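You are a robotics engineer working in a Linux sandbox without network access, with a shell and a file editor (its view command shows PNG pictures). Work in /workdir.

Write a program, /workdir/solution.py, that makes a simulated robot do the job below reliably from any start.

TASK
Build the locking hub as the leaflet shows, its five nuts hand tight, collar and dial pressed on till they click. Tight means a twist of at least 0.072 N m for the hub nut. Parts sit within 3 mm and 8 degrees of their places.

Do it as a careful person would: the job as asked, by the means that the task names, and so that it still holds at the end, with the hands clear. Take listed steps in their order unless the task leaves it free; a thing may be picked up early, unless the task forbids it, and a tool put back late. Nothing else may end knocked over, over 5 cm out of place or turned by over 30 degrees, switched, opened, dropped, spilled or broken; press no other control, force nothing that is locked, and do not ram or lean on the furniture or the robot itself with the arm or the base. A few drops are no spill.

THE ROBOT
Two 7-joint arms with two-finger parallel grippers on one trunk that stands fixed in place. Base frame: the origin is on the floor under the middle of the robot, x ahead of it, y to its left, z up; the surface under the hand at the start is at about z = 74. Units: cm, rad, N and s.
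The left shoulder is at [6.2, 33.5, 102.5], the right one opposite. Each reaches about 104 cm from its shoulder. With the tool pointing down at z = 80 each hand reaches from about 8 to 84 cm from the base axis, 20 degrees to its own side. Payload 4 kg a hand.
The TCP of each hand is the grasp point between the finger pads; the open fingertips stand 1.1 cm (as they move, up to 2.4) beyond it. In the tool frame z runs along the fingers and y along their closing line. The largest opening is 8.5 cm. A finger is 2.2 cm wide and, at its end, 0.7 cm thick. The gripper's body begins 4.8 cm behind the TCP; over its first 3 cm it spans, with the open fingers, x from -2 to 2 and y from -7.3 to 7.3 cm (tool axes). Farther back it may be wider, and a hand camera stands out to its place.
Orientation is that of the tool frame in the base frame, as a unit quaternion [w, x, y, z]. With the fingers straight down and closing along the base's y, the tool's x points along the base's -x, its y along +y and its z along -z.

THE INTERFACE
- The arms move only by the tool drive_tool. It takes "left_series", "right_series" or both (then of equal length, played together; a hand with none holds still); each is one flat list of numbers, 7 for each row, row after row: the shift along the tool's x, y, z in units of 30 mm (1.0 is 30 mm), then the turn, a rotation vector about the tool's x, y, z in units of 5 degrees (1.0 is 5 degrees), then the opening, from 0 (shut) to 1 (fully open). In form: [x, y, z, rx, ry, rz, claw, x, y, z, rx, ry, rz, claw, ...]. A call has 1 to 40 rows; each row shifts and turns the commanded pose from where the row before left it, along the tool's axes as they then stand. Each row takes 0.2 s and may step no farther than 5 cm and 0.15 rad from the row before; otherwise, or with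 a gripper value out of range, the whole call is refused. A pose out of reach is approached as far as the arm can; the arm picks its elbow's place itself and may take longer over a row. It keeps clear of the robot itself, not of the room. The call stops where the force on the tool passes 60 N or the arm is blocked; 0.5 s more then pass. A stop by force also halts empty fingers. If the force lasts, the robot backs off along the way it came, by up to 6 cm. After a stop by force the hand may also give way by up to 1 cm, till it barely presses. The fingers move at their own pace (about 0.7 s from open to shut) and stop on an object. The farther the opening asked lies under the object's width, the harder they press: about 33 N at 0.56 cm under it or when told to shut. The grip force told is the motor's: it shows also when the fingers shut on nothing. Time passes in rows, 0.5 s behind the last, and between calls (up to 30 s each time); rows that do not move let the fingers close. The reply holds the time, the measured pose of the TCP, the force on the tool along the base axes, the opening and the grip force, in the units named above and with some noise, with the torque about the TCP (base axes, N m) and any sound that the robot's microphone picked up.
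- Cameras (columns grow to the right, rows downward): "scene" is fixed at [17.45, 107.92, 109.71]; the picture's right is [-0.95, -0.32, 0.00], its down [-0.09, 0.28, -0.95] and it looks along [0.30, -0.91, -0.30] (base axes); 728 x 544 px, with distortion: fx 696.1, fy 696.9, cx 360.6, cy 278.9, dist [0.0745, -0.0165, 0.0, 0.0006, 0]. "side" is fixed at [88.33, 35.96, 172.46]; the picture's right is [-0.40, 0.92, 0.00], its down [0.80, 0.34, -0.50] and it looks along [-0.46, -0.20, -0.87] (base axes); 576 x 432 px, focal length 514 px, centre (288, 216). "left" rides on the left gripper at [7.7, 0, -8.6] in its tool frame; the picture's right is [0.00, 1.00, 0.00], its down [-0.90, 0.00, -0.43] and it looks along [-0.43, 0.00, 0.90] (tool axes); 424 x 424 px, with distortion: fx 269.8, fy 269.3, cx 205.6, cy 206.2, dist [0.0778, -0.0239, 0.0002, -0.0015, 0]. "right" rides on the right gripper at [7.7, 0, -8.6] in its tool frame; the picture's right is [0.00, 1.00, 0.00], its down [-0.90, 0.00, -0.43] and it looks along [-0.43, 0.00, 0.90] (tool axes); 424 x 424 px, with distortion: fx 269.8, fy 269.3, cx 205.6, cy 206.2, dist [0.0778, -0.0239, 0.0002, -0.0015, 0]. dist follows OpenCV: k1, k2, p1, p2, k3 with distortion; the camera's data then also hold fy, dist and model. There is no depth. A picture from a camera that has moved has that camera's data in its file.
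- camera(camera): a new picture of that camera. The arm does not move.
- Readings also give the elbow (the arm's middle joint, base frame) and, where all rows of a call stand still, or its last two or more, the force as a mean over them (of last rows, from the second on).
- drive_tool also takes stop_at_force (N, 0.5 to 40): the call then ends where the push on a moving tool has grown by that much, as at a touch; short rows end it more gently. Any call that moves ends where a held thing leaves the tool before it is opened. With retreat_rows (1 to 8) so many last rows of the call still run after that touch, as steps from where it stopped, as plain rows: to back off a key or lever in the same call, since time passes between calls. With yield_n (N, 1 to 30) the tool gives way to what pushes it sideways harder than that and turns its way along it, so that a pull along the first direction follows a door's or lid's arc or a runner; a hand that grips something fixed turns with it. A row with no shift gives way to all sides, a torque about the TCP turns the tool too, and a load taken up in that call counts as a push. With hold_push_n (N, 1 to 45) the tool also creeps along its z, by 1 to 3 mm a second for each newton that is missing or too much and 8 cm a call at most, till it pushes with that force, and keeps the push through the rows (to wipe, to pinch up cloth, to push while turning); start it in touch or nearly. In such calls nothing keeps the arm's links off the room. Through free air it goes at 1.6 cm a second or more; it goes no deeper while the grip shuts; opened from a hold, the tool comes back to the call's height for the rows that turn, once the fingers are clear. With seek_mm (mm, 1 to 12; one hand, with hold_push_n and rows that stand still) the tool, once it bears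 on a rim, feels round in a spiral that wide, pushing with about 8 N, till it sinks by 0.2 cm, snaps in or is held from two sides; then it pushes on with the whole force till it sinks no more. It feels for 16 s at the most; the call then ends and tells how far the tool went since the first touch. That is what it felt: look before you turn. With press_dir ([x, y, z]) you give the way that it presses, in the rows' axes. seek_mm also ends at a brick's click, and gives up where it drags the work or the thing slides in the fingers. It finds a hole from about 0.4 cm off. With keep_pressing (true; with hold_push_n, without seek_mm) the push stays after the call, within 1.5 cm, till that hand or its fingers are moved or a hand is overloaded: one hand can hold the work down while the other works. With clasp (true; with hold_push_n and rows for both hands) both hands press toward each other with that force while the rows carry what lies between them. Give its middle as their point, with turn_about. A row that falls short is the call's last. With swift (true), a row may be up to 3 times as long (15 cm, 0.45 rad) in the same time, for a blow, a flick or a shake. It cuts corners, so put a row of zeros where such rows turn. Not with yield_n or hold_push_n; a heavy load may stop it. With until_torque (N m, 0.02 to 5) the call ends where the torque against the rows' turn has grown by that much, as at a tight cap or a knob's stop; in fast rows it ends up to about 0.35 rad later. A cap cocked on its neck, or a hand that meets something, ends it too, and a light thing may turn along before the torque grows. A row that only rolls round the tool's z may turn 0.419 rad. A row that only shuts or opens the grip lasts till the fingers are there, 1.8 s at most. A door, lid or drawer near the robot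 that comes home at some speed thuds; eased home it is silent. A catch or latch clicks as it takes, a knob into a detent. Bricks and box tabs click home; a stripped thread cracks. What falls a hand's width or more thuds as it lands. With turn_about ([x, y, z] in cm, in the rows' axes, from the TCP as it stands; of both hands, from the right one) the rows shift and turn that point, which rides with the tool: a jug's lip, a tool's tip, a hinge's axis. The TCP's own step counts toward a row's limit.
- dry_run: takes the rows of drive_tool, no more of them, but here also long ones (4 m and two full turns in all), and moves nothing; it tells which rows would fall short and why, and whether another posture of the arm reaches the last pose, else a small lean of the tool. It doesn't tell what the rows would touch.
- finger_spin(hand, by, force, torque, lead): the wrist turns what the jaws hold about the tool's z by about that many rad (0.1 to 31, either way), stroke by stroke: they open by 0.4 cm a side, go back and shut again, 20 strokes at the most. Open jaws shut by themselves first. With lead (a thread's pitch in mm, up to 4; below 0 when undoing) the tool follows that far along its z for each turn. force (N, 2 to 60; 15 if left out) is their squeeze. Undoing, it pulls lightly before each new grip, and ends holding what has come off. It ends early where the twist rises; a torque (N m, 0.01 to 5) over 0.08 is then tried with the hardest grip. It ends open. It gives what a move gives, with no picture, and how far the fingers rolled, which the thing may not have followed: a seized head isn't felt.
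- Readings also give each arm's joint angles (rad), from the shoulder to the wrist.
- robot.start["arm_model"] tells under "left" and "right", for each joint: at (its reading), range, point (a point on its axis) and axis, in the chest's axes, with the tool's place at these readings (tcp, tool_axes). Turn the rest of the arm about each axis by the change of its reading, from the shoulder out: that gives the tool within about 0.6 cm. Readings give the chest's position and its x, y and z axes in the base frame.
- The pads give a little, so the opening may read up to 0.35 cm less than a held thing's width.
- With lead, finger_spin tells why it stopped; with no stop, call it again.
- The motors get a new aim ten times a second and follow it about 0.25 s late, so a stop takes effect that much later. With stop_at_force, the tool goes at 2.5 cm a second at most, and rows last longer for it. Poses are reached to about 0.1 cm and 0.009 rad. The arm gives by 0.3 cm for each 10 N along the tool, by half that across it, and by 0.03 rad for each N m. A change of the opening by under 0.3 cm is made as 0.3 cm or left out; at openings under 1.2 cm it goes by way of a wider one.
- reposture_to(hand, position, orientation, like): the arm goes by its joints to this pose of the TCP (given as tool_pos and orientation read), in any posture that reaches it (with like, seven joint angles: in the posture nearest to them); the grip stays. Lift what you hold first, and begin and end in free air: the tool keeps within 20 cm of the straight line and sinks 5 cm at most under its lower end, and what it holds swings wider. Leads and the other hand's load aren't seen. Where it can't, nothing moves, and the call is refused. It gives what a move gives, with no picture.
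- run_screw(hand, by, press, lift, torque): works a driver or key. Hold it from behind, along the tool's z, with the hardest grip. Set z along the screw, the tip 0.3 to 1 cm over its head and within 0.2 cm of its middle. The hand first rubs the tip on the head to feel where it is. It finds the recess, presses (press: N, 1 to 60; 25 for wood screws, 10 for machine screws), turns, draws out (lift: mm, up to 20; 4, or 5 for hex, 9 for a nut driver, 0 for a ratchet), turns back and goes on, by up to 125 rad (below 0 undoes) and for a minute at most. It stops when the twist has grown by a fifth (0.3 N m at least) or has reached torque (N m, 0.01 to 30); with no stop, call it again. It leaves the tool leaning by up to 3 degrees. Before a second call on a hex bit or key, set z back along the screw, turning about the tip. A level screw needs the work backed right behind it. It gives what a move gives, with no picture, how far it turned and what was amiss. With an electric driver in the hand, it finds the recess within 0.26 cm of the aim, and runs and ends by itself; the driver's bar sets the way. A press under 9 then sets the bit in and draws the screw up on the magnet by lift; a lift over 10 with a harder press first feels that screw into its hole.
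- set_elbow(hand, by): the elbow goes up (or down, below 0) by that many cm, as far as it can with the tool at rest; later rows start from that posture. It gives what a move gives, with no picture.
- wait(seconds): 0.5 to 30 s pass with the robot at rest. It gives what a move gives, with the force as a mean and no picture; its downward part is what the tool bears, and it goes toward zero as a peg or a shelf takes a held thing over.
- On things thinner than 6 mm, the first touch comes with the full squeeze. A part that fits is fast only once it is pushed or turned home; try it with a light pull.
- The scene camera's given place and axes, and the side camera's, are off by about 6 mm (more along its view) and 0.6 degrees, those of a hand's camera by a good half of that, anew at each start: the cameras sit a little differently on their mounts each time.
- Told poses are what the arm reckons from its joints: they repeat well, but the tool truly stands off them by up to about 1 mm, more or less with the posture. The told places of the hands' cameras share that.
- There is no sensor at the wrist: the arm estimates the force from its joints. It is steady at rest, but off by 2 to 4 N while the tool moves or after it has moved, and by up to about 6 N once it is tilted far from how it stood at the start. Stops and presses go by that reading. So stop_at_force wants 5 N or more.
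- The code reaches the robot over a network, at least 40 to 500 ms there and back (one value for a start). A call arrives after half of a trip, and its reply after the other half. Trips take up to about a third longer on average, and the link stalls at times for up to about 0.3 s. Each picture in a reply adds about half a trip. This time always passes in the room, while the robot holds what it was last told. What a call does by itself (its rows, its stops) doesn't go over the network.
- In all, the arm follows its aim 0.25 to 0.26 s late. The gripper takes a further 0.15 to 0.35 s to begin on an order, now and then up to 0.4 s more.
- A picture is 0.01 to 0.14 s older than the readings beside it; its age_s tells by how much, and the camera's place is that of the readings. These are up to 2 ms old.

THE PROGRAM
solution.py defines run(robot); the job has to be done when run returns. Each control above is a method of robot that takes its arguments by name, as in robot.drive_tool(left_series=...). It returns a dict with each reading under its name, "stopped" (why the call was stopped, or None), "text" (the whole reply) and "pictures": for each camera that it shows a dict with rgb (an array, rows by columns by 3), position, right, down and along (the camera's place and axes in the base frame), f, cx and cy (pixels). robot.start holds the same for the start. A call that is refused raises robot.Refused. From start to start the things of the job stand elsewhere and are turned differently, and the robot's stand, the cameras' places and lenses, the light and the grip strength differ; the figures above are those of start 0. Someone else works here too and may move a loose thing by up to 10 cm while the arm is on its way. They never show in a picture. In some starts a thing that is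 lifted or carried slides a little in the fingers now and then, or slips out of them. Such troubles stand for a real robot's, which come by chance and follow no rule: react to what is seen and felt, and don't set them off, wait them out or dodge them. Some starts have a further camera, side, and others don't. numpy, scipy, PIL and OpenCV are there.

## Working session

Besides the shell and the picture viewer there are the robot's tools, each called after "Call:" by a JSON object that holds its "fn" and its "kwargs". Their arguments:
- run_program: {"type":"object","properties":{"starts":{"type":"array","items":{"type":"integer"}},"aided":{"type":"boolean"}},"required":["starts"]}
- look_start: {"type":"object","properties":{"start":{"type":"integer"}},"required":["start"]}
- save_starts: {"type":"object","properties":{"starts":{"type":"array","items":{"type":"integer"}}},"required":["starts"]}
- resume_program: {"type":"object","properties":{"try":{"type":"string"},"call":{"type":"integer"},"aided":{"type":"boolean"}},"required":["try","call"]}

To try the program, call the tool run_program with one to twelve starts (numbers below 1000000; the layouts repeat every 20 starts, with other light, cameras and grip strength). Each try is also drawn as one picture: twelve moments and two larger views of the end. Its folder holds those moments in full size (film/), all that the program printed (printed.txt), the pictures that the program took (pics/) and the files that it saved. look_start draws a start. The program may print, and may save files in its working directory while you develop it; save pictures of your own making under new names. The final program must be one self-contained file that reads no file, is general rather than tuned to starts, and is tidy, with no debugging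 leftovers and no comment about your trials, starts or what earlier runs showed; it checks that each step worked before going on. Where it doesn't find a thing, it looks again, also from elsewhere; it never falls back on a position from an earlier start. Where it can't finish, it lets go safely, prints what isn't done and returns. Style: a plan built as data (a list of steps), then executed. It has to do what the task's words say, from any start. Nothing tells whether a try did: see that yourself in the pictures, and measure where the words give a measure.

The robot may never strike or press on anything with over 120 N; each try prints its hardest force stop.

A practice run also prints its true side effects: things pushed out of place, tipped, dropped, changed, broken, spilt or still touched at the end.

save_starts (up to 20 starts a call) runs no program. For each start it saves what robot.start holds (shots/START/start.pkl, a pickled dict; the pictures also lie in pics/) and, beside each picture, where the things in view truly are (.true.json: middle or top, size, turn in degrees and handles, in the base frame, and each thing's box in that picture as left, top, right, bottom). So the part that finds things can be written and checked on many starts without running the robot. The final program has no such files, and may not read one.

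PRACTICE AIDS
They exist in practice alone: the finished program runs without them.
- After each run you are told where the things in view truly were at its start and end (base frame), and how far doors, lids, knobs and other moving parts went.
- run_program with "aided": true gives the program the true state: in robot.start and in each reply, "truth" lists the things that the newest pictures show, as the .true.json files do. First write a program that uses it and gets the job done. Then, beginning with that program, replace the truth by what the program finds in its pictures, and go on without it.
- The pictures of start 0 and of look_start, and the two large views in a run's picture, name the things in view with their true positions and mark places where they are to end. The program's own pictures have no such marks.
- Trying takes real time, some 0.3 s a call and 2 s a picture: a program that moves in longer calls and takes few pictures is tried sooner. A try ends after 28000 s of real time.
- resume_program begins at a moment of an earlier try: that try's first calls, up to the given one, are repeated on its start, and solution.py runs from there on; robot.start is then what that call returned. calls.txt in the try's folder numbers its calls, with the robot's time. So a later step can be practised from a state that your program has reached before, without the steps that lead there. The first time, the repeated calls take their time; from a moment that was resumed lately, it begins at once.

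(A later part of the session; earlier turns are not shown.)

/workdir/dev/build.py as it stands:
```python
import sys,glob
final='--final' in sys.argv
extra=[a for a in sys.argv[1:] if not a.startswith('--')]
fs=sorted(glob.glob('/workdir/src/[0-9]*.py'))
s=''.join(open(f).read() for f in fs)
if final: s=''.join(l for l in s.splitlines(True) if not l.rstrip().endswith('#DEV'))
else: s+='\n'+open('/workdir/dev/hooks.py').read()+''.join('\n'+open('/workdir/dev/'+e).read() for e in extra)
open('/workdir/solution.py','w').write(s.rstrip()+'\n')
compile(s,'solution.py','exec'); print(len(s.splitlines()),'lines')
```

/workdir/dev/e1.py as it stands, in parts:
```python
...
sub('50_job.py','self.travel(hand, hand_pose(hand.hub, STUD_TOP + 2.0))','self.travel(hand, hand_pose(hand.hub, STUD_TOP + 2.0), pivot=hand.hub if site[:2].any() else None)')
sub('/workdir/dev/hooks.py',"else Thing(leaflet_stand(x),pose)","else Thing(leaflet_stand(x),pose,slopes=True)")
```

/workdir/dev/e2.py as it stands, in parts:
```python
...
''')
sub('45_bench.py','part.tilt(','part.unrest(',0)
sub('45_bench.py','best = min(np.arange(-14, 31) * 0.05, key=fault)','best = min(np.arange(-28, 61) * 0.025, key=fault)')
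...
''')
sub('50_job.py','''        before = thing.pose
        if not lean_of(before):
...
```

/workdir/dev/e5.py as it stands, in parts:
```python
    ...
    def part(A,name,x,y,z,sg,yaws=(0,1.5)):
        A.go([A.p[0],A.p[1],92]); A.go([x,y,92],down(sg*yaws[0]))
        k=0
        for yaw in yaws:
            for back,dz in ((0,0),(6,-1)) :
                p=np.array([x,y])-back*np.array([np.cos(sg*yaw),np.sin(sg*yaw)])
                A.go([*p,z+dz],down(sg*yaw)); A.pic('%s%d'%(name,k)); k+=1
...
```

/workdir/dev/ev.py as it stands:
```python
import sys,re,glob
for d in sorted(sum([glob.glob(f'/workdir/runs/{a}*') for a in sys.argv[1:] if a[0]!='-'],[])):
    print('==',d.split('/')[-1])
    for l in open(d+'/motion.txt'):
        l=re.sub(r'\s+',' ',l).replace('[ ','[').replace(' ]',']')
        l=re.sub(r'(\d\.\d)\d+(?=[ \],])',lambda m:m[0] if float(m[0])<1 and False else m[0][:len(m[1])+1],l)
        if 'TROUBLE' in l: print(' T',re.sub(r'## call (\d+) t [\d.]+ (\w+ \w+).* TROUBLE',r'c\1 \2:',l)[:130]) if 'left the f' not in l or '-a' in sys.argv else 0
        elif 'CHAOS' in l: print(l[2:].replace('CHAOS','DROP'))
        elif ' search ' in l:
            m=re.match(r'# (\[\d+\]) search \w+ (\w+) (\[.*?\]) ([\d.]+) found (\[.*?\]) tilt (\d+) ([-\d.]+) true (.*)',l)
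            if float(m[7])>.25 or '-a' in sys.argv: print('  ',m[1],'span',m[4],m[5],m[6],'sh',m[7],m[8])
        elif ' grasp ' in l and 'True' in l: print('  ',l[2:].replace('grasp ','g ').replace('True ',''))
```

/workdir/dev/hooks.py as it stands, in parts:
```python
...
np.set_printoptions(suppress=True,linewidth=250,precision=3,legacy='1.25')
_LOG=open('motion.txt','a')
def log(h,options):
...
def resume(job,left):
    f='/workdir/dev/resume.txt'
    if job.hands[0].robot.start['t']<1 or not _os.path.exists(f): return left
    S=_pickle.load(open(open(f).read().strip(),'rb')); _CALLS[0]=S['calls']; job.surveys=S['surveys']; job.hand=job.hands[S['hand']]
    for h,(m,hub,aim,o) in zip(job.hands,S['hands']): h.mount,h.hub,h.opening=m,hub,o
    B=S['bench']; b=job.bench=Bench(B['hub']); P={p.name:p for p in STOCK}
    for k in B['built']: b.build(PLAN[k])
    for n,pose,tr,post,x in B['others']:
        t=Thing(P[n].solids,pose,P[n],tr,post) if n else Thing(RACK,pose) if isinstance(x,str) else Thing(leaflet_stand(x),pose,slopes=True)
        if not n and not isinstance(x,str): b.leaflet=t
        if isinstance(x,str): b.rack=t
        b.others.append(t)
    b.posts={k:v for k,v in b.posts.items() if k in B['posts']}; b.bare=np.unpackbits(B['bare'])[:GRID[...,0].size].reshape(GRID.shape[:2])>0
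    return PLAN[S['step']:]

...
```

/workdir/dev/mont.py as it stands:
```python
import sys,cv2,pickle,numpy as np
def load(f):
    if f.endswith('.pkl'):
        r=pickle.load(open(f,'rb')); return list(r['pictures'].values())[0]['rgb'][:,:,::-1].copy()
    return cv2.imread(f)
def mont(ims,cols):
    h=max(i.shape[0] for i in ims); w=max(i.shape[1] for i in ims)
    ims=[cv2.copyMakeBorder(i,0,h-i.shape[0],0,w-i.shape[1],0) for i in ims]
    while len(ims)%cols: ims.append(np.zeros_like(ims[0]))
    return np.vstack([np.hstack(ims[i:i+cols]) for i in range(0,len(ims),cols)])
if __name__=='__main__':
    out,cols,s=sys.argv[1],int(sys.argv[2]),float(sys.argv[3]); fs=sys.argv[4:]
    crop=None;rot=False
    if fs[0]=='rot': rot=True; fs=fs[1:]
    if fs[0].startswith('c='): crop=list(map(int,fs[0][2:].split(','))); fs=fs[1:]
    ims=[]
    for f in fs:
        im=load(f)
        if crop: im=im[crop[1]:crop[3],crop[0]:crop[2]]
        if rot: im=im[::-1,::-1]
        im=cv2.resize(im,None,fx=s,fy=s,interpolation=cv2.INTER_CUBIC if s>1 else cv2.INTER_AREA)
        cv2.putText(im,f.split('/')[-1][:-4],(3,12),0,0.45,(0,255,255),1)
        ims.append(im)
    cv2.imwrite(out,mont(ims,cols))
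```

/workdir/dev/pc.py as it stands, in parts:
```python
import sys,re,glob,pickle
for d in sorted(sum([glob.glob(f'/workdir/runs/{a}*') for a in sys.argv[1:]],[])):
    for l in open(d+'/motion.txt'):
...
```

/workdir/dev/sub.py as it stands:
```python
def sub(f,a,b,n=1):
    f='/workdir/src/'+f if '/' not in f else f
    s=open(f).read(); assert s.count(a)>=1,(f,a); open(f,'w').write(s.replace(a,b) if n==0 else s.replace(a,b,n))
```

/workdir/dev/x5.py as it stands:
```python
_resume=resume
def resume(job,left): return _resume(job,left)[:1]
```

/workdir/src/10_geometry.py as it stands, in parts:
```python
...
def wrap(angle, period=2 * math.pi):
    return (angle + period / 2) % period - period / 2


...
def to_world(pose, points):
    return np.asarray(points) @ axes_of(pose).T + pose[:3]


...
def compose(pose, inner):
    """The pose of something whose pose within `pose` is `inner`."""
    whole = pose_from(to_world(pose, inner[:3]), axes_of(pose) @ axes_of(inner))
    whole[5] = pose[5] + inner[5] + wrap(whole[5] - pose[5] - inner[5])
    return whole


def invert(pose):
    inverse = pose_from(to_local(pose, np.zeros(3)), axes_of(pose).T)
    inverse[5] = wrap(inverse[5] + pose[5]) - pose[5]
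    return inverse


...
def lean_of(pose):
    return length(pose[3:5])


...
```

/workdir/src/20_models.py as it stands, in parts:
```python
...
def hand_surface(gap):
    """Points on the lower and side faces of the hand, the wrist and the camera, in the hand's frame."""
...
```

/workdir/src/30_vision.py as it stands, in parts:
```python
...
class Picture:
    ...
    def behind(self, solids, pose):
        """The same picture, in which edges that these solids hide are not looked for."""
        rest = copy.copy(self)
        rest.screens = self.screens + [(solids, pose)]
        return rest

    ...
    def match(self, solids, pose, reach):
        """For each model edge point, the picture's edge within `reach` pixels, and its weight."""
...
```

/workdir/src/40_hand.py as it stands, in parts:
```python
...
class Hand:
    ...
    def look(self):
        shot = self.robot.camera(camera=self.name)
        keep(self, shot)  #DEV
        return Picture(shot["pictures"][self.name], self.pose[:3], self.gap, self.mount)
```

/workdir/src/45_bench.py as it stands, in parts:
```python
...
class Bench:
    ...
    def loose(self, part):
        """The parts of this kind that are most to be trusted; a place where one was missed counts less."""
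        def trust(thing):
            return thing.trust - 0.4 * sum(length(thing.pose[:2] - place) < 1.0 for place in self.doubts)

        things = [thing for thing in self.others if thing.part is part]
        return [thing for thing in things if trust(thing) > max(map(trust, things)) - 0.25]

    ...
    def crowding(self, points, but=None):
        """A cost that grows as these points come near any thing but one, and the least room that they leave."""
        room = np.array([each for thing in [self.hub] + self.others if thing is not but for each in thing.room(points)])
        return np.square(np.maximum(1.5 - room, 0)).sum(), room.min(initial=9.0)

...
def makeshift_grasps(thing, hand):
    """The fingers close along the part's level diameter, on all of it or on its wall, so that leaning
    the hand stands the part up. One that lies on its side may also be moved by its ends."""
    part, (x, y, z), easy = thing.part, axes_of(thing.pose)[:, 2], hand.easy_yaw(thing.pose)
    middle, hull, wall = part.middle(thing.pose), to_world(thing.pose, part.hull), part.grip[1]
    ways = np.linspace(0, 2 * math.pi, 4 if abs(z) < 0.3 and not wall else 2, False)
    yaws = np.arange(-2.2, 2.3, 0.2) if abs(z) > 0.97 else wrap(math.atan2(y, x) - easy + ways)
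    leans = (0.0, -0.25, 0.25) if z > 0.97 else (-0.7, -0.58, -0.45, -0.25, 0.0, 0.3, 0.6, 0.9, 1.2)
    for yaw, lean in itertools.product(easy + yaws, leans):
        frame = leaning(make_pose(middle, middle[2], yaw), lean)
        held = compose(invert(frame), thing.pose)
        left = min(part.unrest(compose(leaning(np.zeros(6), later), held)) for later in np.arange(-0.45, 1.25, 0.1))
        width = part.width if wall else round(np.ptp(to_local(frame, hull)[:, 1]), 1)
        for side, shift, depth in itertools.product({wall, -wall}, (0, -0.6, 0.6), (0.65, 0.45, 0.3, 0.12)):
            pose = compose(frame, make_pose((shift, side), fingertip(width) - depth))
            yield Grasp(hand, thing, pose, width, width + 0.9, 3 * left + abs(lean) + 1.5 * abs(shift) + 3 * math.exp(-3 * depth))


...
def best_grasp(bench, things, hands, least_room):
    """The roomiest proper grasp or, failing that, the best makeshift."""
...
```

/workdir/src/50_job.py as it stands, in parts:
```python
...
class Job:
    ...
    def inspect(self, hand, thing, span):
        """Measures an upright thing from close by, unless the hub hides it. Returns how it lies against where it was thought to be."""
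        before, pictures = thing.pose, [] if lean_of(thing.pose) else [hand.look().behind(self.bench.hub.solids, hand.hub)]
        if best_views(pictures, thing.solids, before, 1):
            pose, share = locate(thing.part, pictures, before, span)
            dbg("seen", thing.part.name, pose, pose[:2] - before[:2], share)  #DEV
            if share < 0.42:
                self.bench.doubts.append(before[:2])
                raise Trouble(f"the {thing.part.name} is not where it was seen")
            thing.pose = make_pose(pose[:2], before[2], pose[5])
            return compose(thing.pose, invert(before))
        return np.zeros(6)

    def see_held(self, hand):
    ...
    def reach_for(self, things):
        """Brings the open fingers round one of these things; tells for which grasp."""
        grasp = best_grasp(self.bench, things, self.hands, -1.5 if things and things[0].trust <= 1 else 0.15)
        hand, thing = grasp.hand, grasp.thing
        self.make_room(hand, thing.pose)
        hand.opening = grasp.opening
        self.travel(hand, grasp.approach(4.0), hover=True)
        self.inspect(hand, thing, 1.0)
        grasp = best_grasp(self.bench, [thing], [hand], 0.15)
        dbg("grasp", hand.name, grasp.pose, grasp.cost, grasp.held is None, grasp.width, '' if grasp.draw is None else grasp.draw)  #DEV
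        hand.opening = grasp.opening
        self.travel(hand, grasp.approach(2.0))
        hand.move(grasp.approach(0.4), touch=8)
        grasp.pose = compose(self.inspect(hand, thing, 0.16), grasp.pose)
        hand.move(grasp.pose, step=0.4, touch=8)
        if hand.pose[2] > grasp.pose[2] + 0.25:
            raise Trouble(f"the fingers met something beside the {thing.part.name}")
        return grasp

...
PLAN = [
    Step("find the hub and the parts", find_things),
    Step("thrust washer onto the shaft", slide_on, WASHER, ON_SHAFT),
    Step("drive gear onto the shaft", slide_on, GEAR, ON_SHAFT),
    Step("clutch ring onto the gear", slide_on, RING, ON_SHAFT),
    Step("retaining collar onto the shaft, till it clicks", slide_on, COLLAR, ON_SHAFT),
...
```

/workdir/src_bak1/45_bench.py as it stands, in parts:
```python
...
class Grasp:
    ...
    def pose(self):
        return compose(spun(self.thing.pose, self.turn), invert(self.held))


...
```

```bash
cd /workdir/dev && python - <<'E'
from sub import sub
sub('45_bench.py','''    yaws = np.arange(-2.2, 2.3, 0.2) if abs(z) > 0.97 else wrap(math.atan2(y, x) - easy + ways)
    leans = (0.0, -0.25, 0.25) if z > 0.97 else (-0.7, -0.58, -0.45, -0.25, 0.0, 0.3, 0.6, 0.9, 1.2)
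''','''    yaws = np.arange(-2.3, 2.4, 0.2) if abs(z) > 0.97 else wrap(math.atan2(y, x) - easy + ways)
    leans = np.arange(-3, 4) * 0.15 if z > 0.97 else (-0.7, -0.58, -0.45, -0.25, 0.0, 0.3, 0.6, 0.9, 1.2)
    depths = (0.65, 0.45, 0.3, 0.12) + (-0.1, -0.3) * (z > 0.97 and part.height > 1.25)
''')
sub('45_bench.py','(0, -0.6, 0.6), (0.65, 0.45, 0.3, 0.12)):','(0, -0.6, 0.6), depths):')
E
cat > t_draw.py <<'E'
from load import *
import time
exec(open('/workdir/dev/hooks.py').read().replace("open('motion.txt','a')","sys.stdout"))
class R: 
    start=pickle.load(open(sorted(glob.glob('/workdir/shots/*/start.pkl'))[0],'rb'))
    start['t']=5
for f in sys.argv[1:]:
    open('/workdir/dev/resume.txt','w').write('/workdir/runs/'+f+'.pkl')
    job=Job(R); left=resume(job,list(PLAN)); os.remove('/workdir/dev/resume.txt')
    th=job.bench.loose(left[0].part)
    for dx in (0,0.14,0.27):
      th[0].pose[0]+=dx and 0.135
      for hands in (job.hands[:1],job.hands[1:]):
        t0=time.time()
        try: g=best_grasp(job.bench,th,hands,0.15)
        except Trouble as e: print(e); continue
        print(g.hand.name,(g.thing.pose-np.r_[job.bench.hub.pose[:3],0,0,0])[:2],g.pose,'%.2f'%g.cost,g.draw,'room %.2f'%job.bench.crowding(to_world(g.pose,hand_surface(round(g.opening,1))),g.thing)[1],compose(invert(g.pose),g.thing.pose)[:3],'%.0fs'%(time.time()-t0))
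E
cd .. && python dev/t_draw.py 026_start103/state0406
```

```text
Traceback (most recent call last):
  File "/workdir/dev/t_draw.py", line 15, in <module>
    try: g=best_grasp(job.bench,th,hands,0.15)
           ~~~~~~~~~~^^^^^^^^^^^^^^^^^^^^^^^^^
  File "/workdir/src/45_bench.py", line 199, in best_grasp
    for grasp in sorted((grasp for thing in things for hand in hands for grasp in kind(thing, hand)), key=lambda g: g.cost):
                 ~~~~~~^^^^^^^^^^^^^^^^^^^^^^^^^^^^^^^^^^^^^^^^^^^^^^^^^^^^^^^^^^^^^^^^^^^^^^^^^^^^^^^^^^^^^^^^^^^^^^^^^^^^
  File "/workdir/src/45_bench.py", line 199, in <genexpr>
    for grasp in sorted((grasp for thing in things for hand in hands for grasp in kind(thing, hand)), key=lambda g: g.cost):
                                                                                  ~~~~^^^^^^^^^^^^^
  File "/workdir/src/45_bench.py", line 166, in makeshift_grasps
    depths = (0.65, 0.45, 0.3, 0.12) + (-0.1, -0.3) * (z > 0.97 and part.height > 1.25)
                                       ~~~~~~~~~~~~~^~~~~~~~~~~~~~~~~~~~~~~~~~~~~~~~~~~
TypeError: can't multiply sequence by non-int of type 'numpy.bool'
```

```bash
cd /workdir/dev && python - <<'E'
from sub import sub
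sub('45_bench.py','''    depths = (0.65, 0.45, 0.3, 0.12) + (-0.1, -0.3) * (z > 0.97 and part.height > 1.25)
''','''    depths = (0.65, 0.45, 0.3, 0.12, -0.1, -0.3)[:6 if z > 0.97 and part.height > 1.25 else 4]
''')
E
cd .. && python dev/t_draw.py 026_start103/state0406
```

```text
right [9.192 2.051] [57.015 -1.858 77.166 -0.009  0.15  -3.082] 4.20 None room 0.09 [-0.097 -0.    -3.187] 24s
left [9.192 2.051] [57.187 -1.752 77.202 -0.103  0.438  0.23 ] 5.40 None room 0.14 [ 0.882  0.    -3.129] 23s
right [9.327 2.051] [58.352 -2.341 76.68   0.126  0.432 -0.283] 5.40 None room 0.19 [-0.318  0.    -3.129] 23s
left [9.327 2.051] [57.776 -1.418 76.941 -0.188  0.409  0.431] 4.50 None room 0.07 [ 0.282  0.    -3.129] 23s
right [9.462 2.051] [58.487 -2.343 76.68   0.126  0.432 -0.284] 5.40 None room 0.19 [-0.318  0.    -3.129] 22s
left [9.462 2.051] [57.91  -1.417 76.941 -0.189  0.409  0.432] 4.50 None room 0.07 [ 0.282 -0.    -3.129] 23s
```

```bash
cd /workdir && echo /workdir/runs/026_start103/state0406.pkl > dev/resume.txt; python dev/build.py x5.py
```

```text
1716 lines
```

Call:
{"fn": "resume_program", "kwargs": {"try": "026_start103", "call": 406, "aided": true}}

```text
start 103: the program ran to its end; ended at 1647 s after 55 calls; force stops 0; side effects: none; picture: runs/029_start103/film.png
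truly, at the start (base frame, cm): thrust washer middle [55.2, -33.1, 77.2], turned -104.0 degrees; drive gear middle [38.8, -19.0, 75.2], turned 94.0 degrees; clutch ring middle [29.1, -4.8, 74.7], turned 96.0 degrees; hub body middle [53.0, 11.4, 75.7], turned -72.0 degrees; hub cover middle [51.1, 30.9, 74.6], turned -163.0 degrees; stud spacer middle [51.7, -22.5, 77.2], turned -104.0 degrees; stud spacer middle [50.5, -27.3, 77.2], turned -104.0 degrees; stud spacer middle [49.2, -32.1, 77.2], turned -104.0 degrees; stud spacer middle [58.0, -22.8, 77.2], turned -104.0 degrees; stud spacer middle [56.9, -27.1, 77.2], turned -104.0 degrees; retaining collar middle [34.5, 27.2, 74.4], turned -68.0 degrees; hub nut middle [34.3, 8.6, 74.6], turned 111.0 degrees; hub nut middle [29.0, 14.7, 74.6], turned 119.0 degrees; hub nut middle [32.2, -27.1, 74.6], turned 178.0 degrees; hub nut middle [41.0, 9.7, 74.6], turned 174.0 degrees; hub nut middle [56.9, -2.0, 74.6], turned -134.0 degrees
truly, at the end (base frame, cm): clutch ring middle [47.5, -4.0, 81.3], turned 58.0 degrees; hub body middle [47.5, -4.0, 80.9], turned -90.0 degrees; hub cover middle [47.5, -3.9, 83.2], turned -162.0 degrees; stud spacer middle [51.9, -3.9, 84.0], turned -21.0 degrees; stud spacer middle [44.0, -6.5, 84.0], turned -21.0 degrees; stud spacer middle [43.9, -1.4, 84.0], turned -35.0 degrees; stud spacer middle [48.8, 0.2, 84.0], turned -95.0 degrees; stud spacer middle [48.9, -8.2, 84.0], turned -105.0 degrees; retaining collar middle [47.5, -4.0, 82.4], turned -75.0 degrees; hub nut middle [48.9, -8.2, 84.9], turned 79.0 degrees; hub nut middle [43.9, -1.4, 84.9], turned 78.0 degrees; hub nut middle [51.9, -4.0, 84.9], turned -174.0 degrees; hub nut middle [48.9, 0.2, 84.9], turned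 139.0 degrees; hub nut middle [43.9, -6.6, 84.9], turned 138.0 degrees; hub dial middle [39.8, -44.7, 75.5], turned 153.0 degrees; spacer board middle [53.6, -28.1, 75.8], turned -104.0 degrees
The hub is built.
```

```bash
cd /workdir && python dev/ev.py 029 | cut -c1-200; grep -A14 "grasp .* True" runs/029*/motion.txt | sed -e 's/ q \[[^]]*\]//' | grep -v "  pic" | cut -c1-200; echo /workdir/runs/026_start110/state0424.pkl > dev/resume.txt
```

```text
== 029_start103
   [0] g right [58.36 -2.40 76.68 0.12 0.43 -0.28] 5.4 1.6 
   [5] span 2.88 [29.86 4.02 74.65] 0 sh 0.77 ([30.0, 4.0, 74.6], 0) 
# [0] grasp right [58.364 -2.405 76.68   0.126  0.432 -0.284] 5.4 True 1.6 
c410 t1380.6 r pose [59.58  -2.74  81.19   0.128  0.432 -0.278] err [ 0.056  0.004 -0.054  0.002  0.     0.006] gap 2.6 F [0.1, 1.4, 1.6] 0.0 {} | 
c411 t1382.4 r pose [59.43  -2.77  79.08   0.123  0.437 -0.288] err [-0.094 -0.026 -0.102 -0.003  0.005 -0.005] gap 2.6 F [0.8, 1.3, 0.9] 0.0 {'stop_at_force': 8} | 
c412 t1383.9 r pose [58.95  -2.48  77.81   0.129  0.432 -0.286] err [ 0.094  0.069  0.069  0.003 -0.    -0.002] gap 2.6 F [0.3, 2.1, 1.4] 0.1 {'stop_at_force': 8} | 
# [1] seen hub nut [56.833 -1.893 74.012  0.     0.    -1.182] [0.051 0.051] 0.76
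c414 t1386.7 r pose [58.15  -3.    76.83   0.295  0.337 -0.699] err [ 0.065 -0.035  0.15   0.002 -0.005  0.009] gap 2.6 F [3.2, 2.5, 4.3] 0.1 {'stop_at_force': 8} | 
c415 t1388.2 r pose [58.06  -2.99  76.69   0.293  0.337 -0.701] err [-0.025 -0.025  0.01   0.    -0.005  0.007] gap 1.28 F [1.6, 2.9, 2.1] 32.9 {} | 
c416 t1389.8 r pose [58.06  -2.98  78.2    0.294  0.335 -0.701] err [ 0.     0.01   0.01   0.001 -0.003  0.   ] gap 1.28 F [0.3, 2.8, 0.5] 32.4 {} | 
# [1] landing [30.353  2.386 76.689  0.438  0.105 -1.336] [29.996  4.001 74.005  0.002  0.007 -1.815]
c418 t1393.0 r pose [58.02  -2.92  89.48   0.292  0.335 -0.701] err [-0.04   0.06  -0.018 -0.002  0.001 -0.   ] gap 1.28 F [0.2, 2.6, -0.1] 32.7 {} | 
c419 t1397.3 r pose [30.41   2.45  84.32   0.434  0.107 -1.337] err [ 0.057  0.064  0.003 -0.004  0.003 -0.   ] gap 1.28 F [2.2, 3.0, 1.8] 33.2 {} | 
c420 t1400.7 r pose [30.31   2.35  78.18   0.438  0.106 -1.338] err [-0.043 -0.036 -0.009  0.001  0.001 -0.002] gap 1.28 F [0.7, 1.4, 0.6] 33.0 {'stop_at_force': 8} | 
c421 t1403.7 r pose [30.32   2.35  76.66   0.439  0.103 -1.34 ] err [-0.033 -0.036  0.771  0.001 -0.002 -0.003] gap 1.28 F [1.1, 1.3, 2.6] 32.7 {'stop_at_force': 7} | stopped in row 10 (right hand): t
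c422 t1405.2 r pose [30.33   2.35  76.67   0.439  0.103 -1.34 ] err [-0.023 -0.036  0.781  0.001 -0.002 -0.003] gap 2.0 F [1.1, 1.3, 2.3] 0.0 {} | 
```

Call:
{"fn": "resume_program", "kwargs": {"try": "026_start110", "call": 424, "aided": true}}

```text
start 110: the program ran to its end; ended at 1397 s after 77 calls; force stops 0; side effects: none; picture: runs/030_start110/film.png
truly, at the start (base frame, cm): thrust washer middle [49.9, -21.7, 77.2], turned -96.0 degrees; drive gear middle [33.0, -1.3, 75.2], turned -166.0 degrees; clutch ring middle [31.3, 40.5, 74.7], turned -67.0 degrees; hub body middle [42.7, 26.3, 75.7], turned -38.0 degrees; hub cover middle [51.7, 42.1, 74.6], turned -6.0 degrees; stud spacer middle [45.0, -11.7, 77.2], turned -96.0 degrees; stud spacer middle [44.5, -16.6, 77.2], turned -96.0 degrees; stud spacer middle [43.9, -21.6, 77.2], turned -96.0 degrees; stud spacer middle [51.3, -11.2, 77.2], turned -96.0 degrees; stud spacer middle [50.8, -15.5, 77.2], turned -96.0 degrees; retaining collar middle [29.5, 31.9, 74.4], turned -16.0 degrees; hub nut middle [28.0, -26.6, 74.6], turned 164.0 degrees; hub nut middle [32.1, 6.0, 74.6], turned 95.0 degrees; hub nut middle [57.8, 11.3, 74.6], turned 75.0 degrees; hub nut middle [25.5, 5.2, 74.6], turned 60.0 degrees; hub nut middle [53.1, 8.3, 74.6], turned -19.0 degrees
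truly, at the end (base frame, cm): thrust washer middle [42.5, 11.0, 79.4], turned -121.0 degrees; drive gear middle [42.5, 11.0, 80.8], turned -154.0 degrees; clutch ring middle [42.5, 11.0, 81.3], turned -98.0 degrees; hub body middle [42.5, 11.1, 80.9], turned -18.0 degrees; hub cover middle [42.5, 11.0, 83.2], turned -18.0 degrees; stud spacer middle [43.9, 15.3, 84.0], turned 12.0 degrees; stud spacer middle [38.9, 13.7, 84.0], turned 14.0 degrees; stud spacer middle [46.9, 11.1, 84.0], turned -2.0 degrees; stud spacer middle [43.8, 6.9, 84.0], turned -119.0 degrees; stud spacer middle [39.0, 8.5, 84.0], turned -107.0 degrees; retaining collar middle [42.5, 11.0, 82.4], turned -63.0 degrees; hub nut middle [43.9, 15.2, 84.9], turned -113.0 degrees; hub nut middle [43.9, 6.8, 84.9], turned 105.0 degrees; hub nut middle [38.9, 13.6, 84.9], turned 93.0 degrees; hub nut middle [46.9, 11.0, 84.9], turned 93.0 degrees; hub nut middle [53.1, 8.3, 74.6], turned -19.0 degrees
The hub is built.
```

```bash
cd /workdir && python dev/ev.py 030 | cut -c1-200; cat > dev/py.py <<'E'
import sys,re,glob,pickle,numpy as np,math
out={}
for d in sorted(sum([glob.glob(f'/workdir/runs/{a}*') for a in sys.argv[1:]],[])):
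    last=None
    for l in open(d+'/motion.txt'):
        m=re.match(r'# \[(\d+)\] seen (.*?) \[(.*?)\] \[(.*?)\] ([\d.]+)',l)
        if m:
            p=np.array(m[3].split(),float); n=int(m[1])
            if last and last[0]==n-1 and last[1]==m[2]:
                dy=p[5]-last[2][5]; out.setdefault(m[2],[]).append(abs(dy))
                if abs(dy)>0.12:
                    T=pickle.load(open(d+'/p%03d.pkl'%n,'rb'))['truth'] or []
                    t=[x for x in T if x['name']==m[2] and np.hypot(*(np.array(x['centre'][:2])-p[:2]))<1]
                    w=lambda a:(a+math.pi/6)%(math.pi/3)-math.pi/6
                    print(d[-12:],n,m[2],'%.2f'%dy,last[3],m[5],t and ('%.2f %.2f'%(w(last[2][5]-math.radians(t[0]['yaw'])),w(p[5]-math.radians(t[0]['yaw'])))))
            last=(n,m[2],p,m[5])
for k,v in out.items(): print(k,len(v),np.round(np.percentile(v,[50,90,100]),3))
E
python dev/py.py 026 029 030 021
```

```text
== 030_start110
   [-1] g right [27.86 -23.04 76.66 -0.24 0.04 -1.73] 6.39 1.6 
   [3] span 2.88 [34.32 -12.25 74.74] 99 sh 0.59 ([34.3, -12.2, 74.7], 99) 
   [3] g right [34.74 -12.00 76.67 -0.12 0.21 -2.60] 2.02 1.6 
   [7] span 2.88 [62.13 -16.28 74.65] 0 sh 0.64 ([62.1, -16.2, 74.6], 0) 
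021_start101 192 hub nut -0.24 0.42 0.377 0.30 0.06
/021_start97 232 hub nut -0.25 0.767 0.706 -0.31 0.49
026_start104 134 hub nut 0.14 0.846 0.71 0.44 -0.46
026_start105 85 hub nut -0.34 0.644 0.618 -0.20 0.50
026_start105 97 hub nut -0.15 0.841 0.736 -0.45 0.44
026_start106 92 hub nut 0.14 0.869 0.73 0.49 -0.42
026_start108 96 hub nut 0.14 0.827 0.667 0.47 -0.43
026_start108 102 hub nut 0.17 0.846 0.644 0.48 -0.40
026_start110 105 hub nut -0.22 0.92 0.67 -0.51 0.32
026_start112 85 hub nut -0.55 0.813 0.678 0.45 -0.10
029_start103 1 hub nut -0.42 0.91 0.76 -0.51 0.11
thrust washer 18 [0. 0. 0.]
drive gear 24 [0. 0. 0.]
clutch ring 17 [0. 0. 0.]
retaining collar 20 [0. 0. 0.]
hub body 17 [0.016 0.024 0.025]
hub cover 22 [0.008 0.021 0.022]
stud spacer 95 [0. 0. 0.]
hub nut 83 [0.044 0.142 0.55 ]
hub dial 13 [0.013 0.026 0.027]
```

```bash
cd /workdir/dev && python - <<'E'
from sub import sub
sub('50_job.py','''        """Measures an upright thing from close by, unless the hub hides it. Returns how it lies against where it was thought to be."""
        before, pictures = thing.pose, [] if lean_of(thing.pose) else [hand.look().behind(self.bench.hub.solids, hand.hub)]
''','''        """Measures an upright thing from close by, unless the hub hides it; tells by how much its place was off."""
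        before = thing.pose
        pictures = [] if lean_of(before) else [hand.look().behind(self.bench.hub.solids, hand.hub)]
''')
sub('50_job.py','''            return compose(thing.pose, invert(before))
        return np.zeros(6)
''','''        return thing.pose[:2] - before[:2]
''')
sub('50_job.py','''        grasp.pose = compose(self.inspect(hand, thing, 0.16), grasp.pose)
''','''        grasp.pose[:2] += self.inspect(hand, thing, 0.16)
''')
E
rm -f resume.txt; cd ..; python dev/mont.py dev/a.png 2 1.3 runs/026_start103/p002.pkl runs/026_start103/p005.pkl runs/026_start103/p001.pkl runs/026_start103/p004.pkl; ls runs/026_start103/film
```

```text
00_0s.png
01_43s.png
02_87s.png
03_140s.png
04_198s.png
05_284s.png
06_439s.png
07_639s.png
08_975s.png
09_1246s.png
10_1466s.png
11_1756s.png
```

View /workdir/dev/a.png

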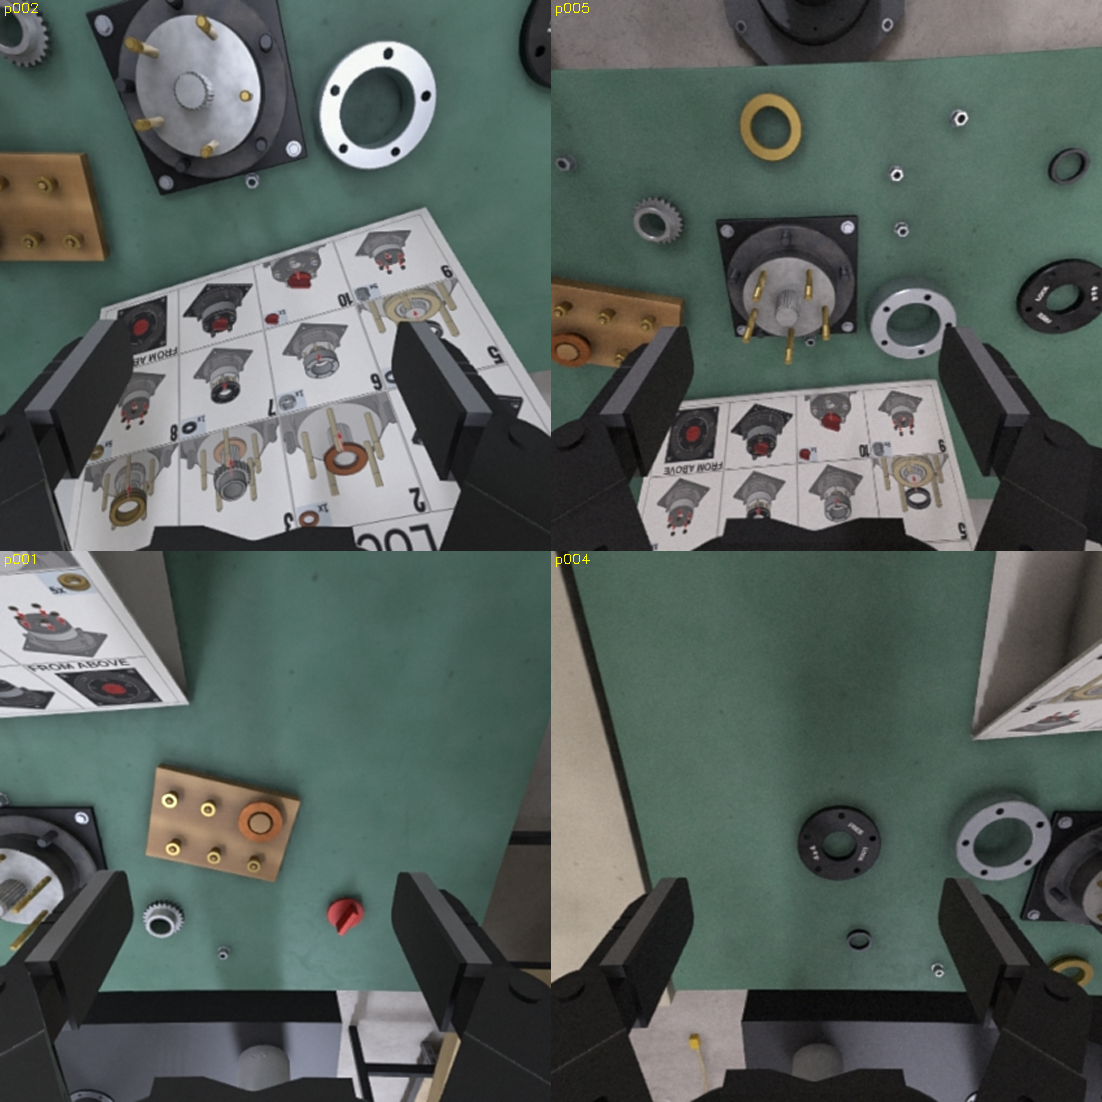

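View /workdir/runs/026_start103/film.png

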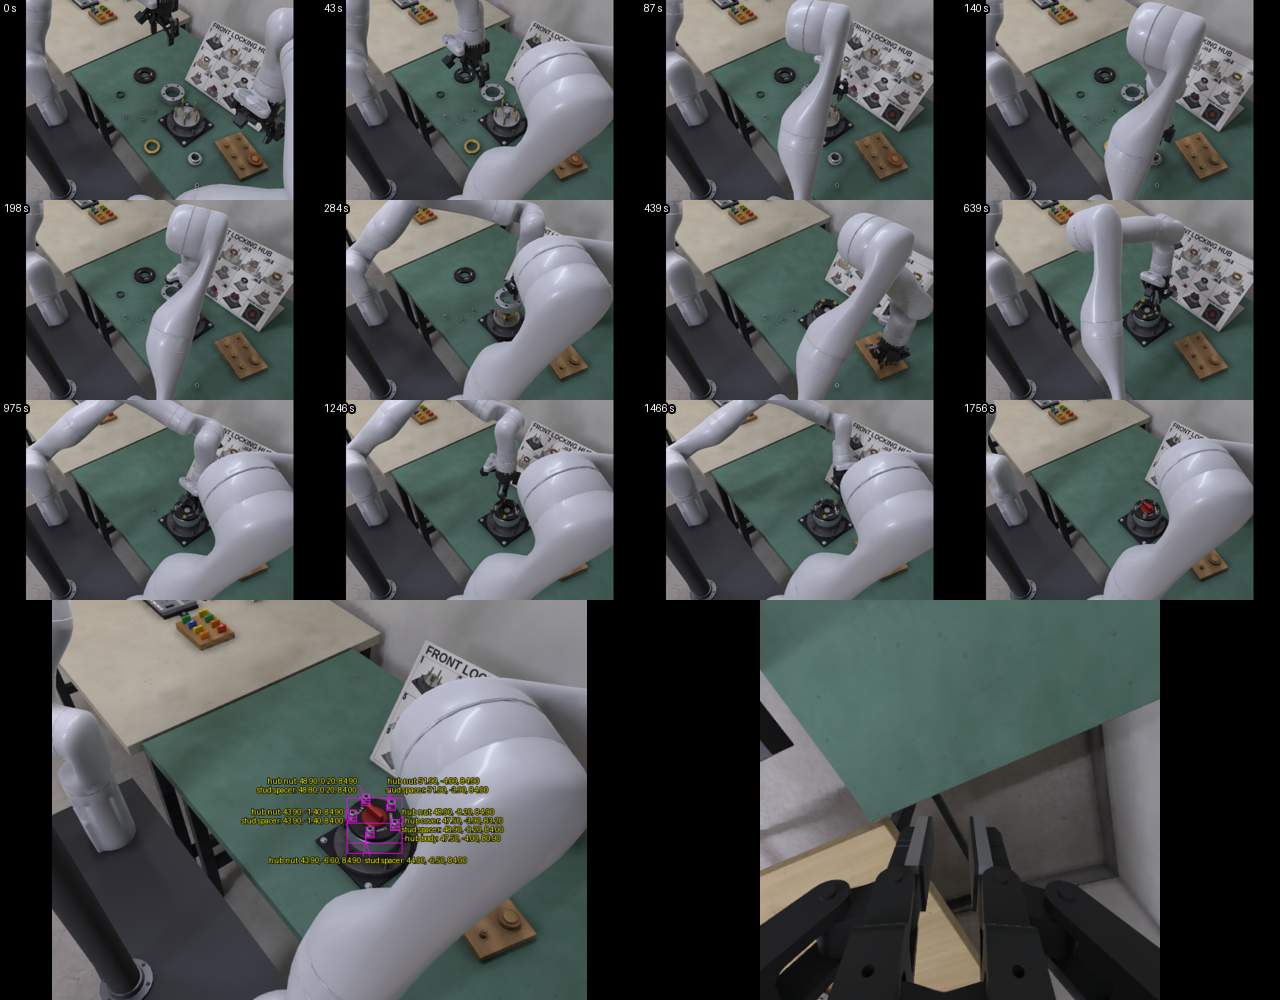

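```bash
cd /workdir && ls runs | head -12; for d in runs/00[1-3]*; do echo $d $(ls $d/pics | wc -l); done; python dev/mont.py dev/a.png 6 0.45 $(ls runs/001*/pics/*.png | head -24)
```

```text
002_start0
003_start0
004_start0
005_start21
005_start22
005_start23
005_start24
005_start25
005_start26
005_start27
005_start28
005_start29
runs/002_start0 48
runs/003_start0 18ls: cannot access 'runs/001*/pics/*.png': No such file or directory
Traceback (most recent call last):
  File "/workdir/dev/mont.py", line 14, in <module>
    if fs[0]=='rot': rot=True; fs=fs[1:]
       ~~^^^
IndexError: list index out of range
```

View /workdir/dev/a.png

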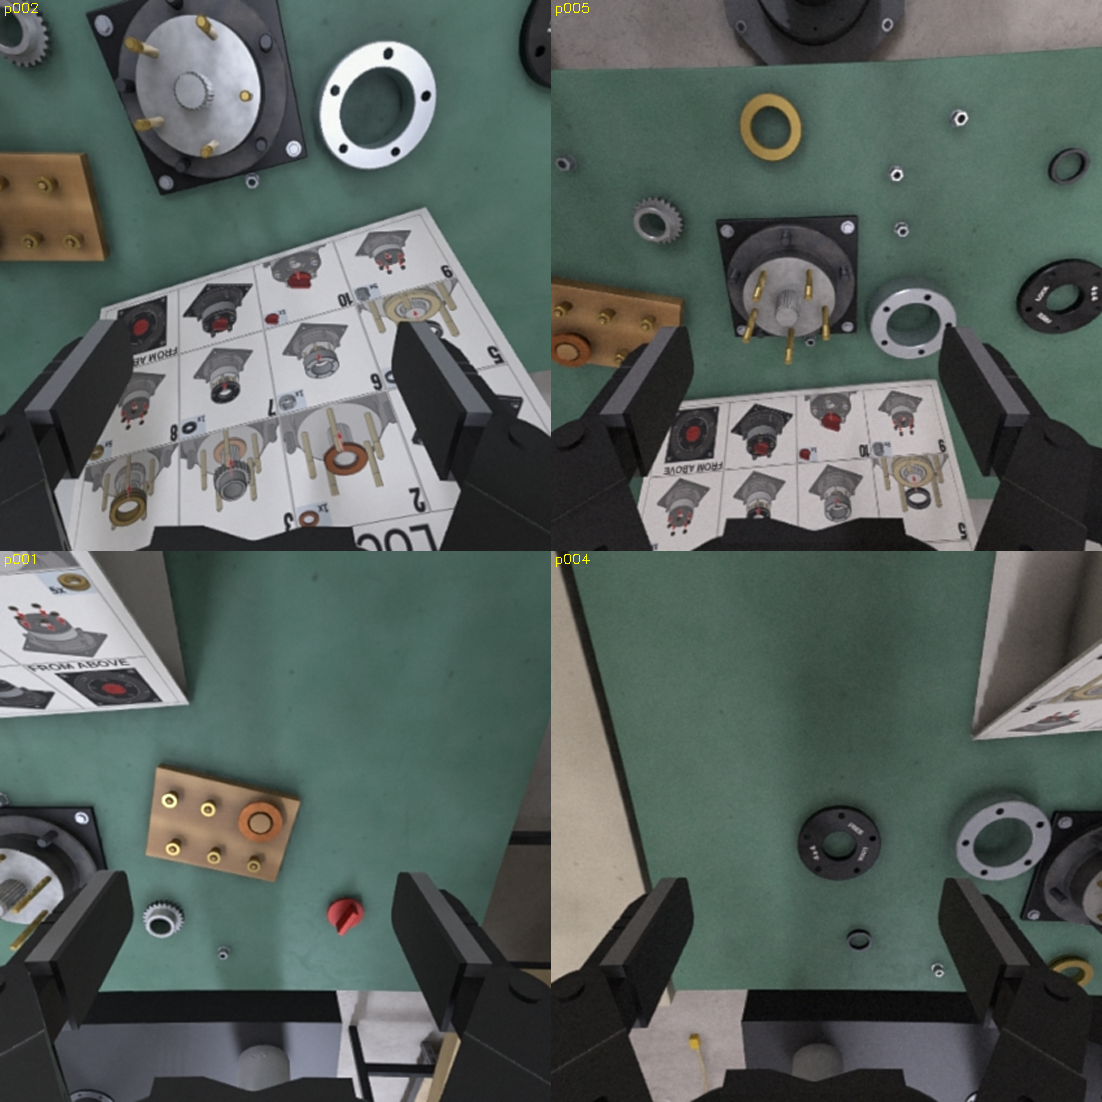

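```bash
cd /workdir && python dev/mont.py dev/b.png 6 0.42 $(ls runs/003_start0/pics/*.png | head -18)
```

```text
(no output)
```

View /workdir/dev/b.png

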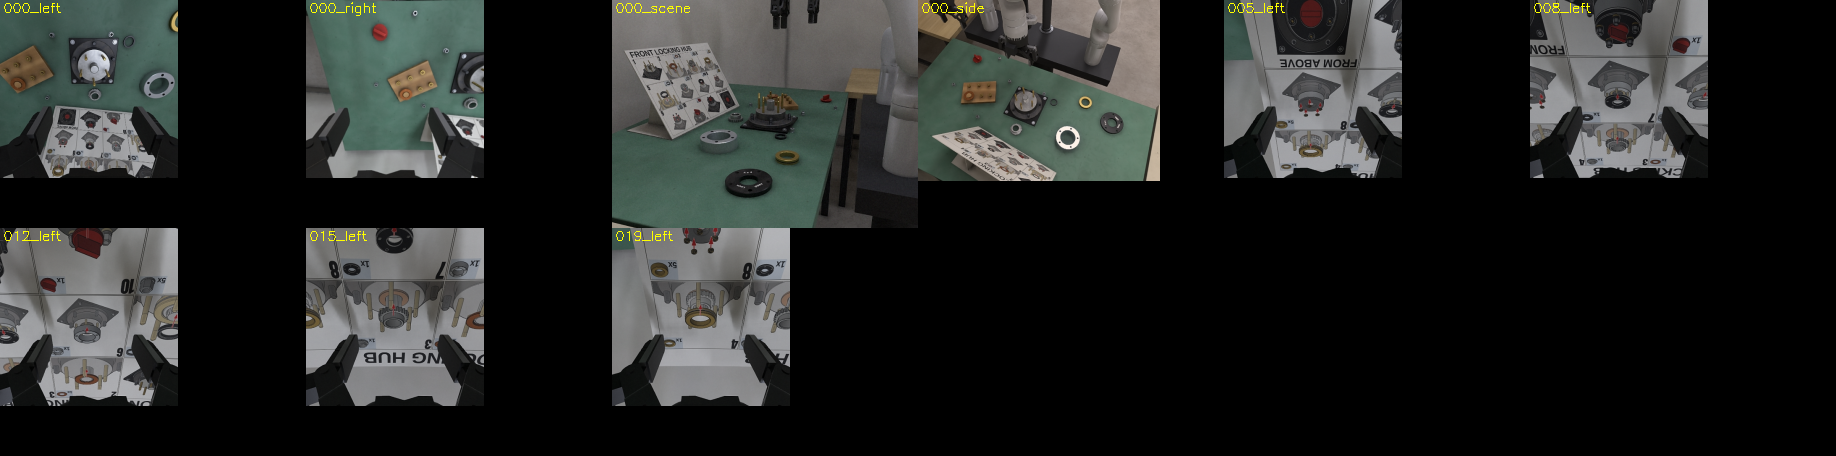

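```bash
cd /workdir && python dev/mont.py dev/b.png 2 2.2 rot c=80,0,340,200 runs/003_start0/pics/005_left.png runs/003_start0/pics/008_left.png
```

```text
(no output)
```

View /workdir/dev/b.png

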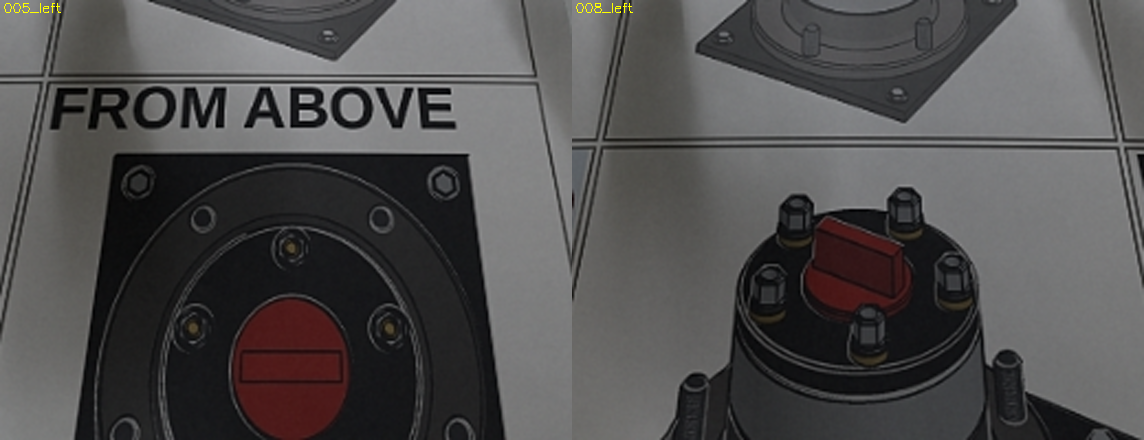

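```bash
cd /workdir && python dev/build.py --final && awk 'length>120{print FILENAME": "FNR": "length}' solution.py | wc -l; grep -v '#DEV' -n src/*.py | awk -F: '{s=$0; sub(/^[^:]*:[0-9]*:/,"",s); if(length(s)>120) print $1":"$2": "length(s)": "s}' | cut -c5-; python - <<'E'
import ast,re,collections
s=open('/workdir/solution.py').read(); t=ast.parse(s)
names=collections.Counter(re.findall(r'[A-Za-z_]\w*',s))
for n in ast.walk(t):
    if isinstance(n,(ast.FunctionDef,ast.ClassDef)) and names[n.name]<2: print('unused',n.name)
    if isinstance(n,ast.Name) and isinstance(n.ctx,ast.Store) and names[n.id]<2: print('unused var',n.id,n.lineno)
for f in ast.walk(t):
    if isinstance(f,ast.FunctionDef):
        st={n.id for n in ast.walk(f) if isinstance(n,ast.Name) and isinstance(n.ctx,ast.Store)}|{a.arg for a in f.args.args}
        ld={n.id for n in ast.walk(f) if isinstance(n,ast.Name) and isinstance(n.ctx,ast.Load)}
        if st-ld-{'_','self'}: print(f.name,st-ld-{'_','self'})
E
```

```text
1634 lines
25
20_models.py:92: 131:         return self.solids if self is GEAR else [solid.showing("tibjs") if solid.z1 > solid.z0 else solid for solid in self.solids]
20_models.py:132: 125:             ("brass", "wood"), (2.1, 3.2, 1.4), 0.0, 6.4, (0.55, 0.0, 0.0, 0.3), (FLANGE + 2.8, FLANGE + 1.55, FLANGE + 1.4))
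20_models.py:134: 127:               ("grey",), (1.5, 1.9, 0.6), 0.0, 3.8, (0.0, 0.0, 0.0, 0.2), (SHAFT_TOP, FLANGE + 3.05, FLANGE + 2.8), (3.1, 0.8))
20_models.py:138: 126:              ("grey",), (2.2, 5.4, 1.2), FIFTH, 3.45, (0.0, 3.655, math.pi / 2, 0.2), (STUD_TOP, FLANGE + 3.85, FLANGE + 3.4))
20_models.py:140: 126:               ("brass", "wood"), (0.0, 0.85, 0.4), 0.0, 1.68, (0.0, 0.0, 0.0, -0.15), (STUD_TOP, FLANGE + 4.95, FLANGE + 4.6))
20_models.py:146: 133:             ("red",), (0.0, 2.55, 1.0), math.pi, 0.9, (0.0, 0.0, 0.0, 1.15), (FLANGE + 4.6, FLANGE + 4.15, FLANGE + 4.0), (1.8, 1.0))
35_search.py:123: 122:             return [thing for thing in max(ways, key=lambda way: sum(thing.trust for thing in way)) if thing.trust > 0.68]
36_lost.py:58: 121:     maps = np.array([cv2.dilate(each / (each + 0.08) * new * (picture.clear > 0), disc) for each in clarity], np.float32)
36_lost.py:82: 122:             run = picture.project(place + points + 0.01 * along[some] @ axes_of(pose).T) - picture.project(place + points)
36_lost.py:123: 123:     face = to_world(pose, with_z(np.concatenate([polar(radius, angles) for radius in (3.0, 3.2, 3.4, 3.6)]), COVER.height))
36_lost.py:146: 130:     guesses = [seat if length(seat[:2] - place[:2]) < span else make_pose(place), *likely_rests(part, views, things, place, span)]
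40_hand.py:41: 122:         dip = math.acos((stretch ** 2 + FOREARM ** 2 - UPPER_ARM ** 2) / (2 * stretch * FOREARM)) - math.asin(z / stretch)
40_hand.py:44: 124:         return lean_of(pose) < 0.2 or (abs(roll) < 1.9 and 0.4 < bend < 1.93 and abs(twist) < 2.5 and math.hypot(x, y) > 28)
40_hand.py:122: 125:                 self.note(self.robot.reposture_to(hand=self.name, position=[*place.tolist(), HIGH], orientation=[w, x, y, z],
45_bench.py:101: 140:             for yaw in sorted((hand.easy_yaw(spot, roll) for roll in (0.0, 0.8, -0.8, 1.4, -1.4)), key=lambda yaw: abs(yaw - hand.pose[5])):
45_bench.py:106: 136:                         hand.reaches(each) and self.crowding(to_world(each, outline))[1] > 1.4 for each in (pose, part.clear_of(pose))):
45_bench.py:153: 122:         for k in range(middle - round(2.5 / period), middle + round(2.5 / period) + 1) if not lean_of(thing.pose) else ():
45_bench.py:174: 130:             yield Grasp(hand, thing, pose, width, width + 0.9, 3 * left + abs(lean) + 1.5 * abs(shift) + 3 * math.exp(-3 * depth))
45_bench.py:189: 125:     for yaw, lean, side in itertools.product(np.arange(-2.2, 2.3, 0.2), (-0.5, -0.3, -0.12, 0.12, 0.3, 0.5), (0, -0.5, 0.5)):
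45_bench.py:199: 128:         for grasp in sorted((grasp for thing in things for hand in hands for grasp in kind(thing, hand)), key=lambda g: g.cost):
45_bench.py:203: 125:             shut, open_ = (to_world(raised(pose, 0.12), hand_surface(round(gap, 1))) for gap in (grasp.width, grasp.opening))
45_bench.py:205: 127:                 crowding, room = bench.crowding(open_ if grasp.draw is None else np.r_[open_, open_ + grasp.draw], grasp.thing)
50_job.py:53: 127:         for roll, height, back in ((2.4, 26, 0), (2.4, 15.5, 0), (1.4, 16, 4), (0.4, 15.5, 0), (-0.7, 15.5, 0), (-0.7, 24, 0)):
50_job.py:124: 124:             pose = make_pose(place[:2] - polar(0.3 * span, yaw), place[2] + max(7.0 + 0.8 * span, 2 * part.radius + 3), yaw)
50_job.py:250: 123:         hub, share = fit([picture], self.bench.hub.solids, hand.hub, [0.1, 0.1, 0.1, 0, 0, 0.005], reaches=(2.5, 1.5, 1.5))
overturned {'part'}
find_things {'step'}
outline {'eye'}
offer {'share'}
```

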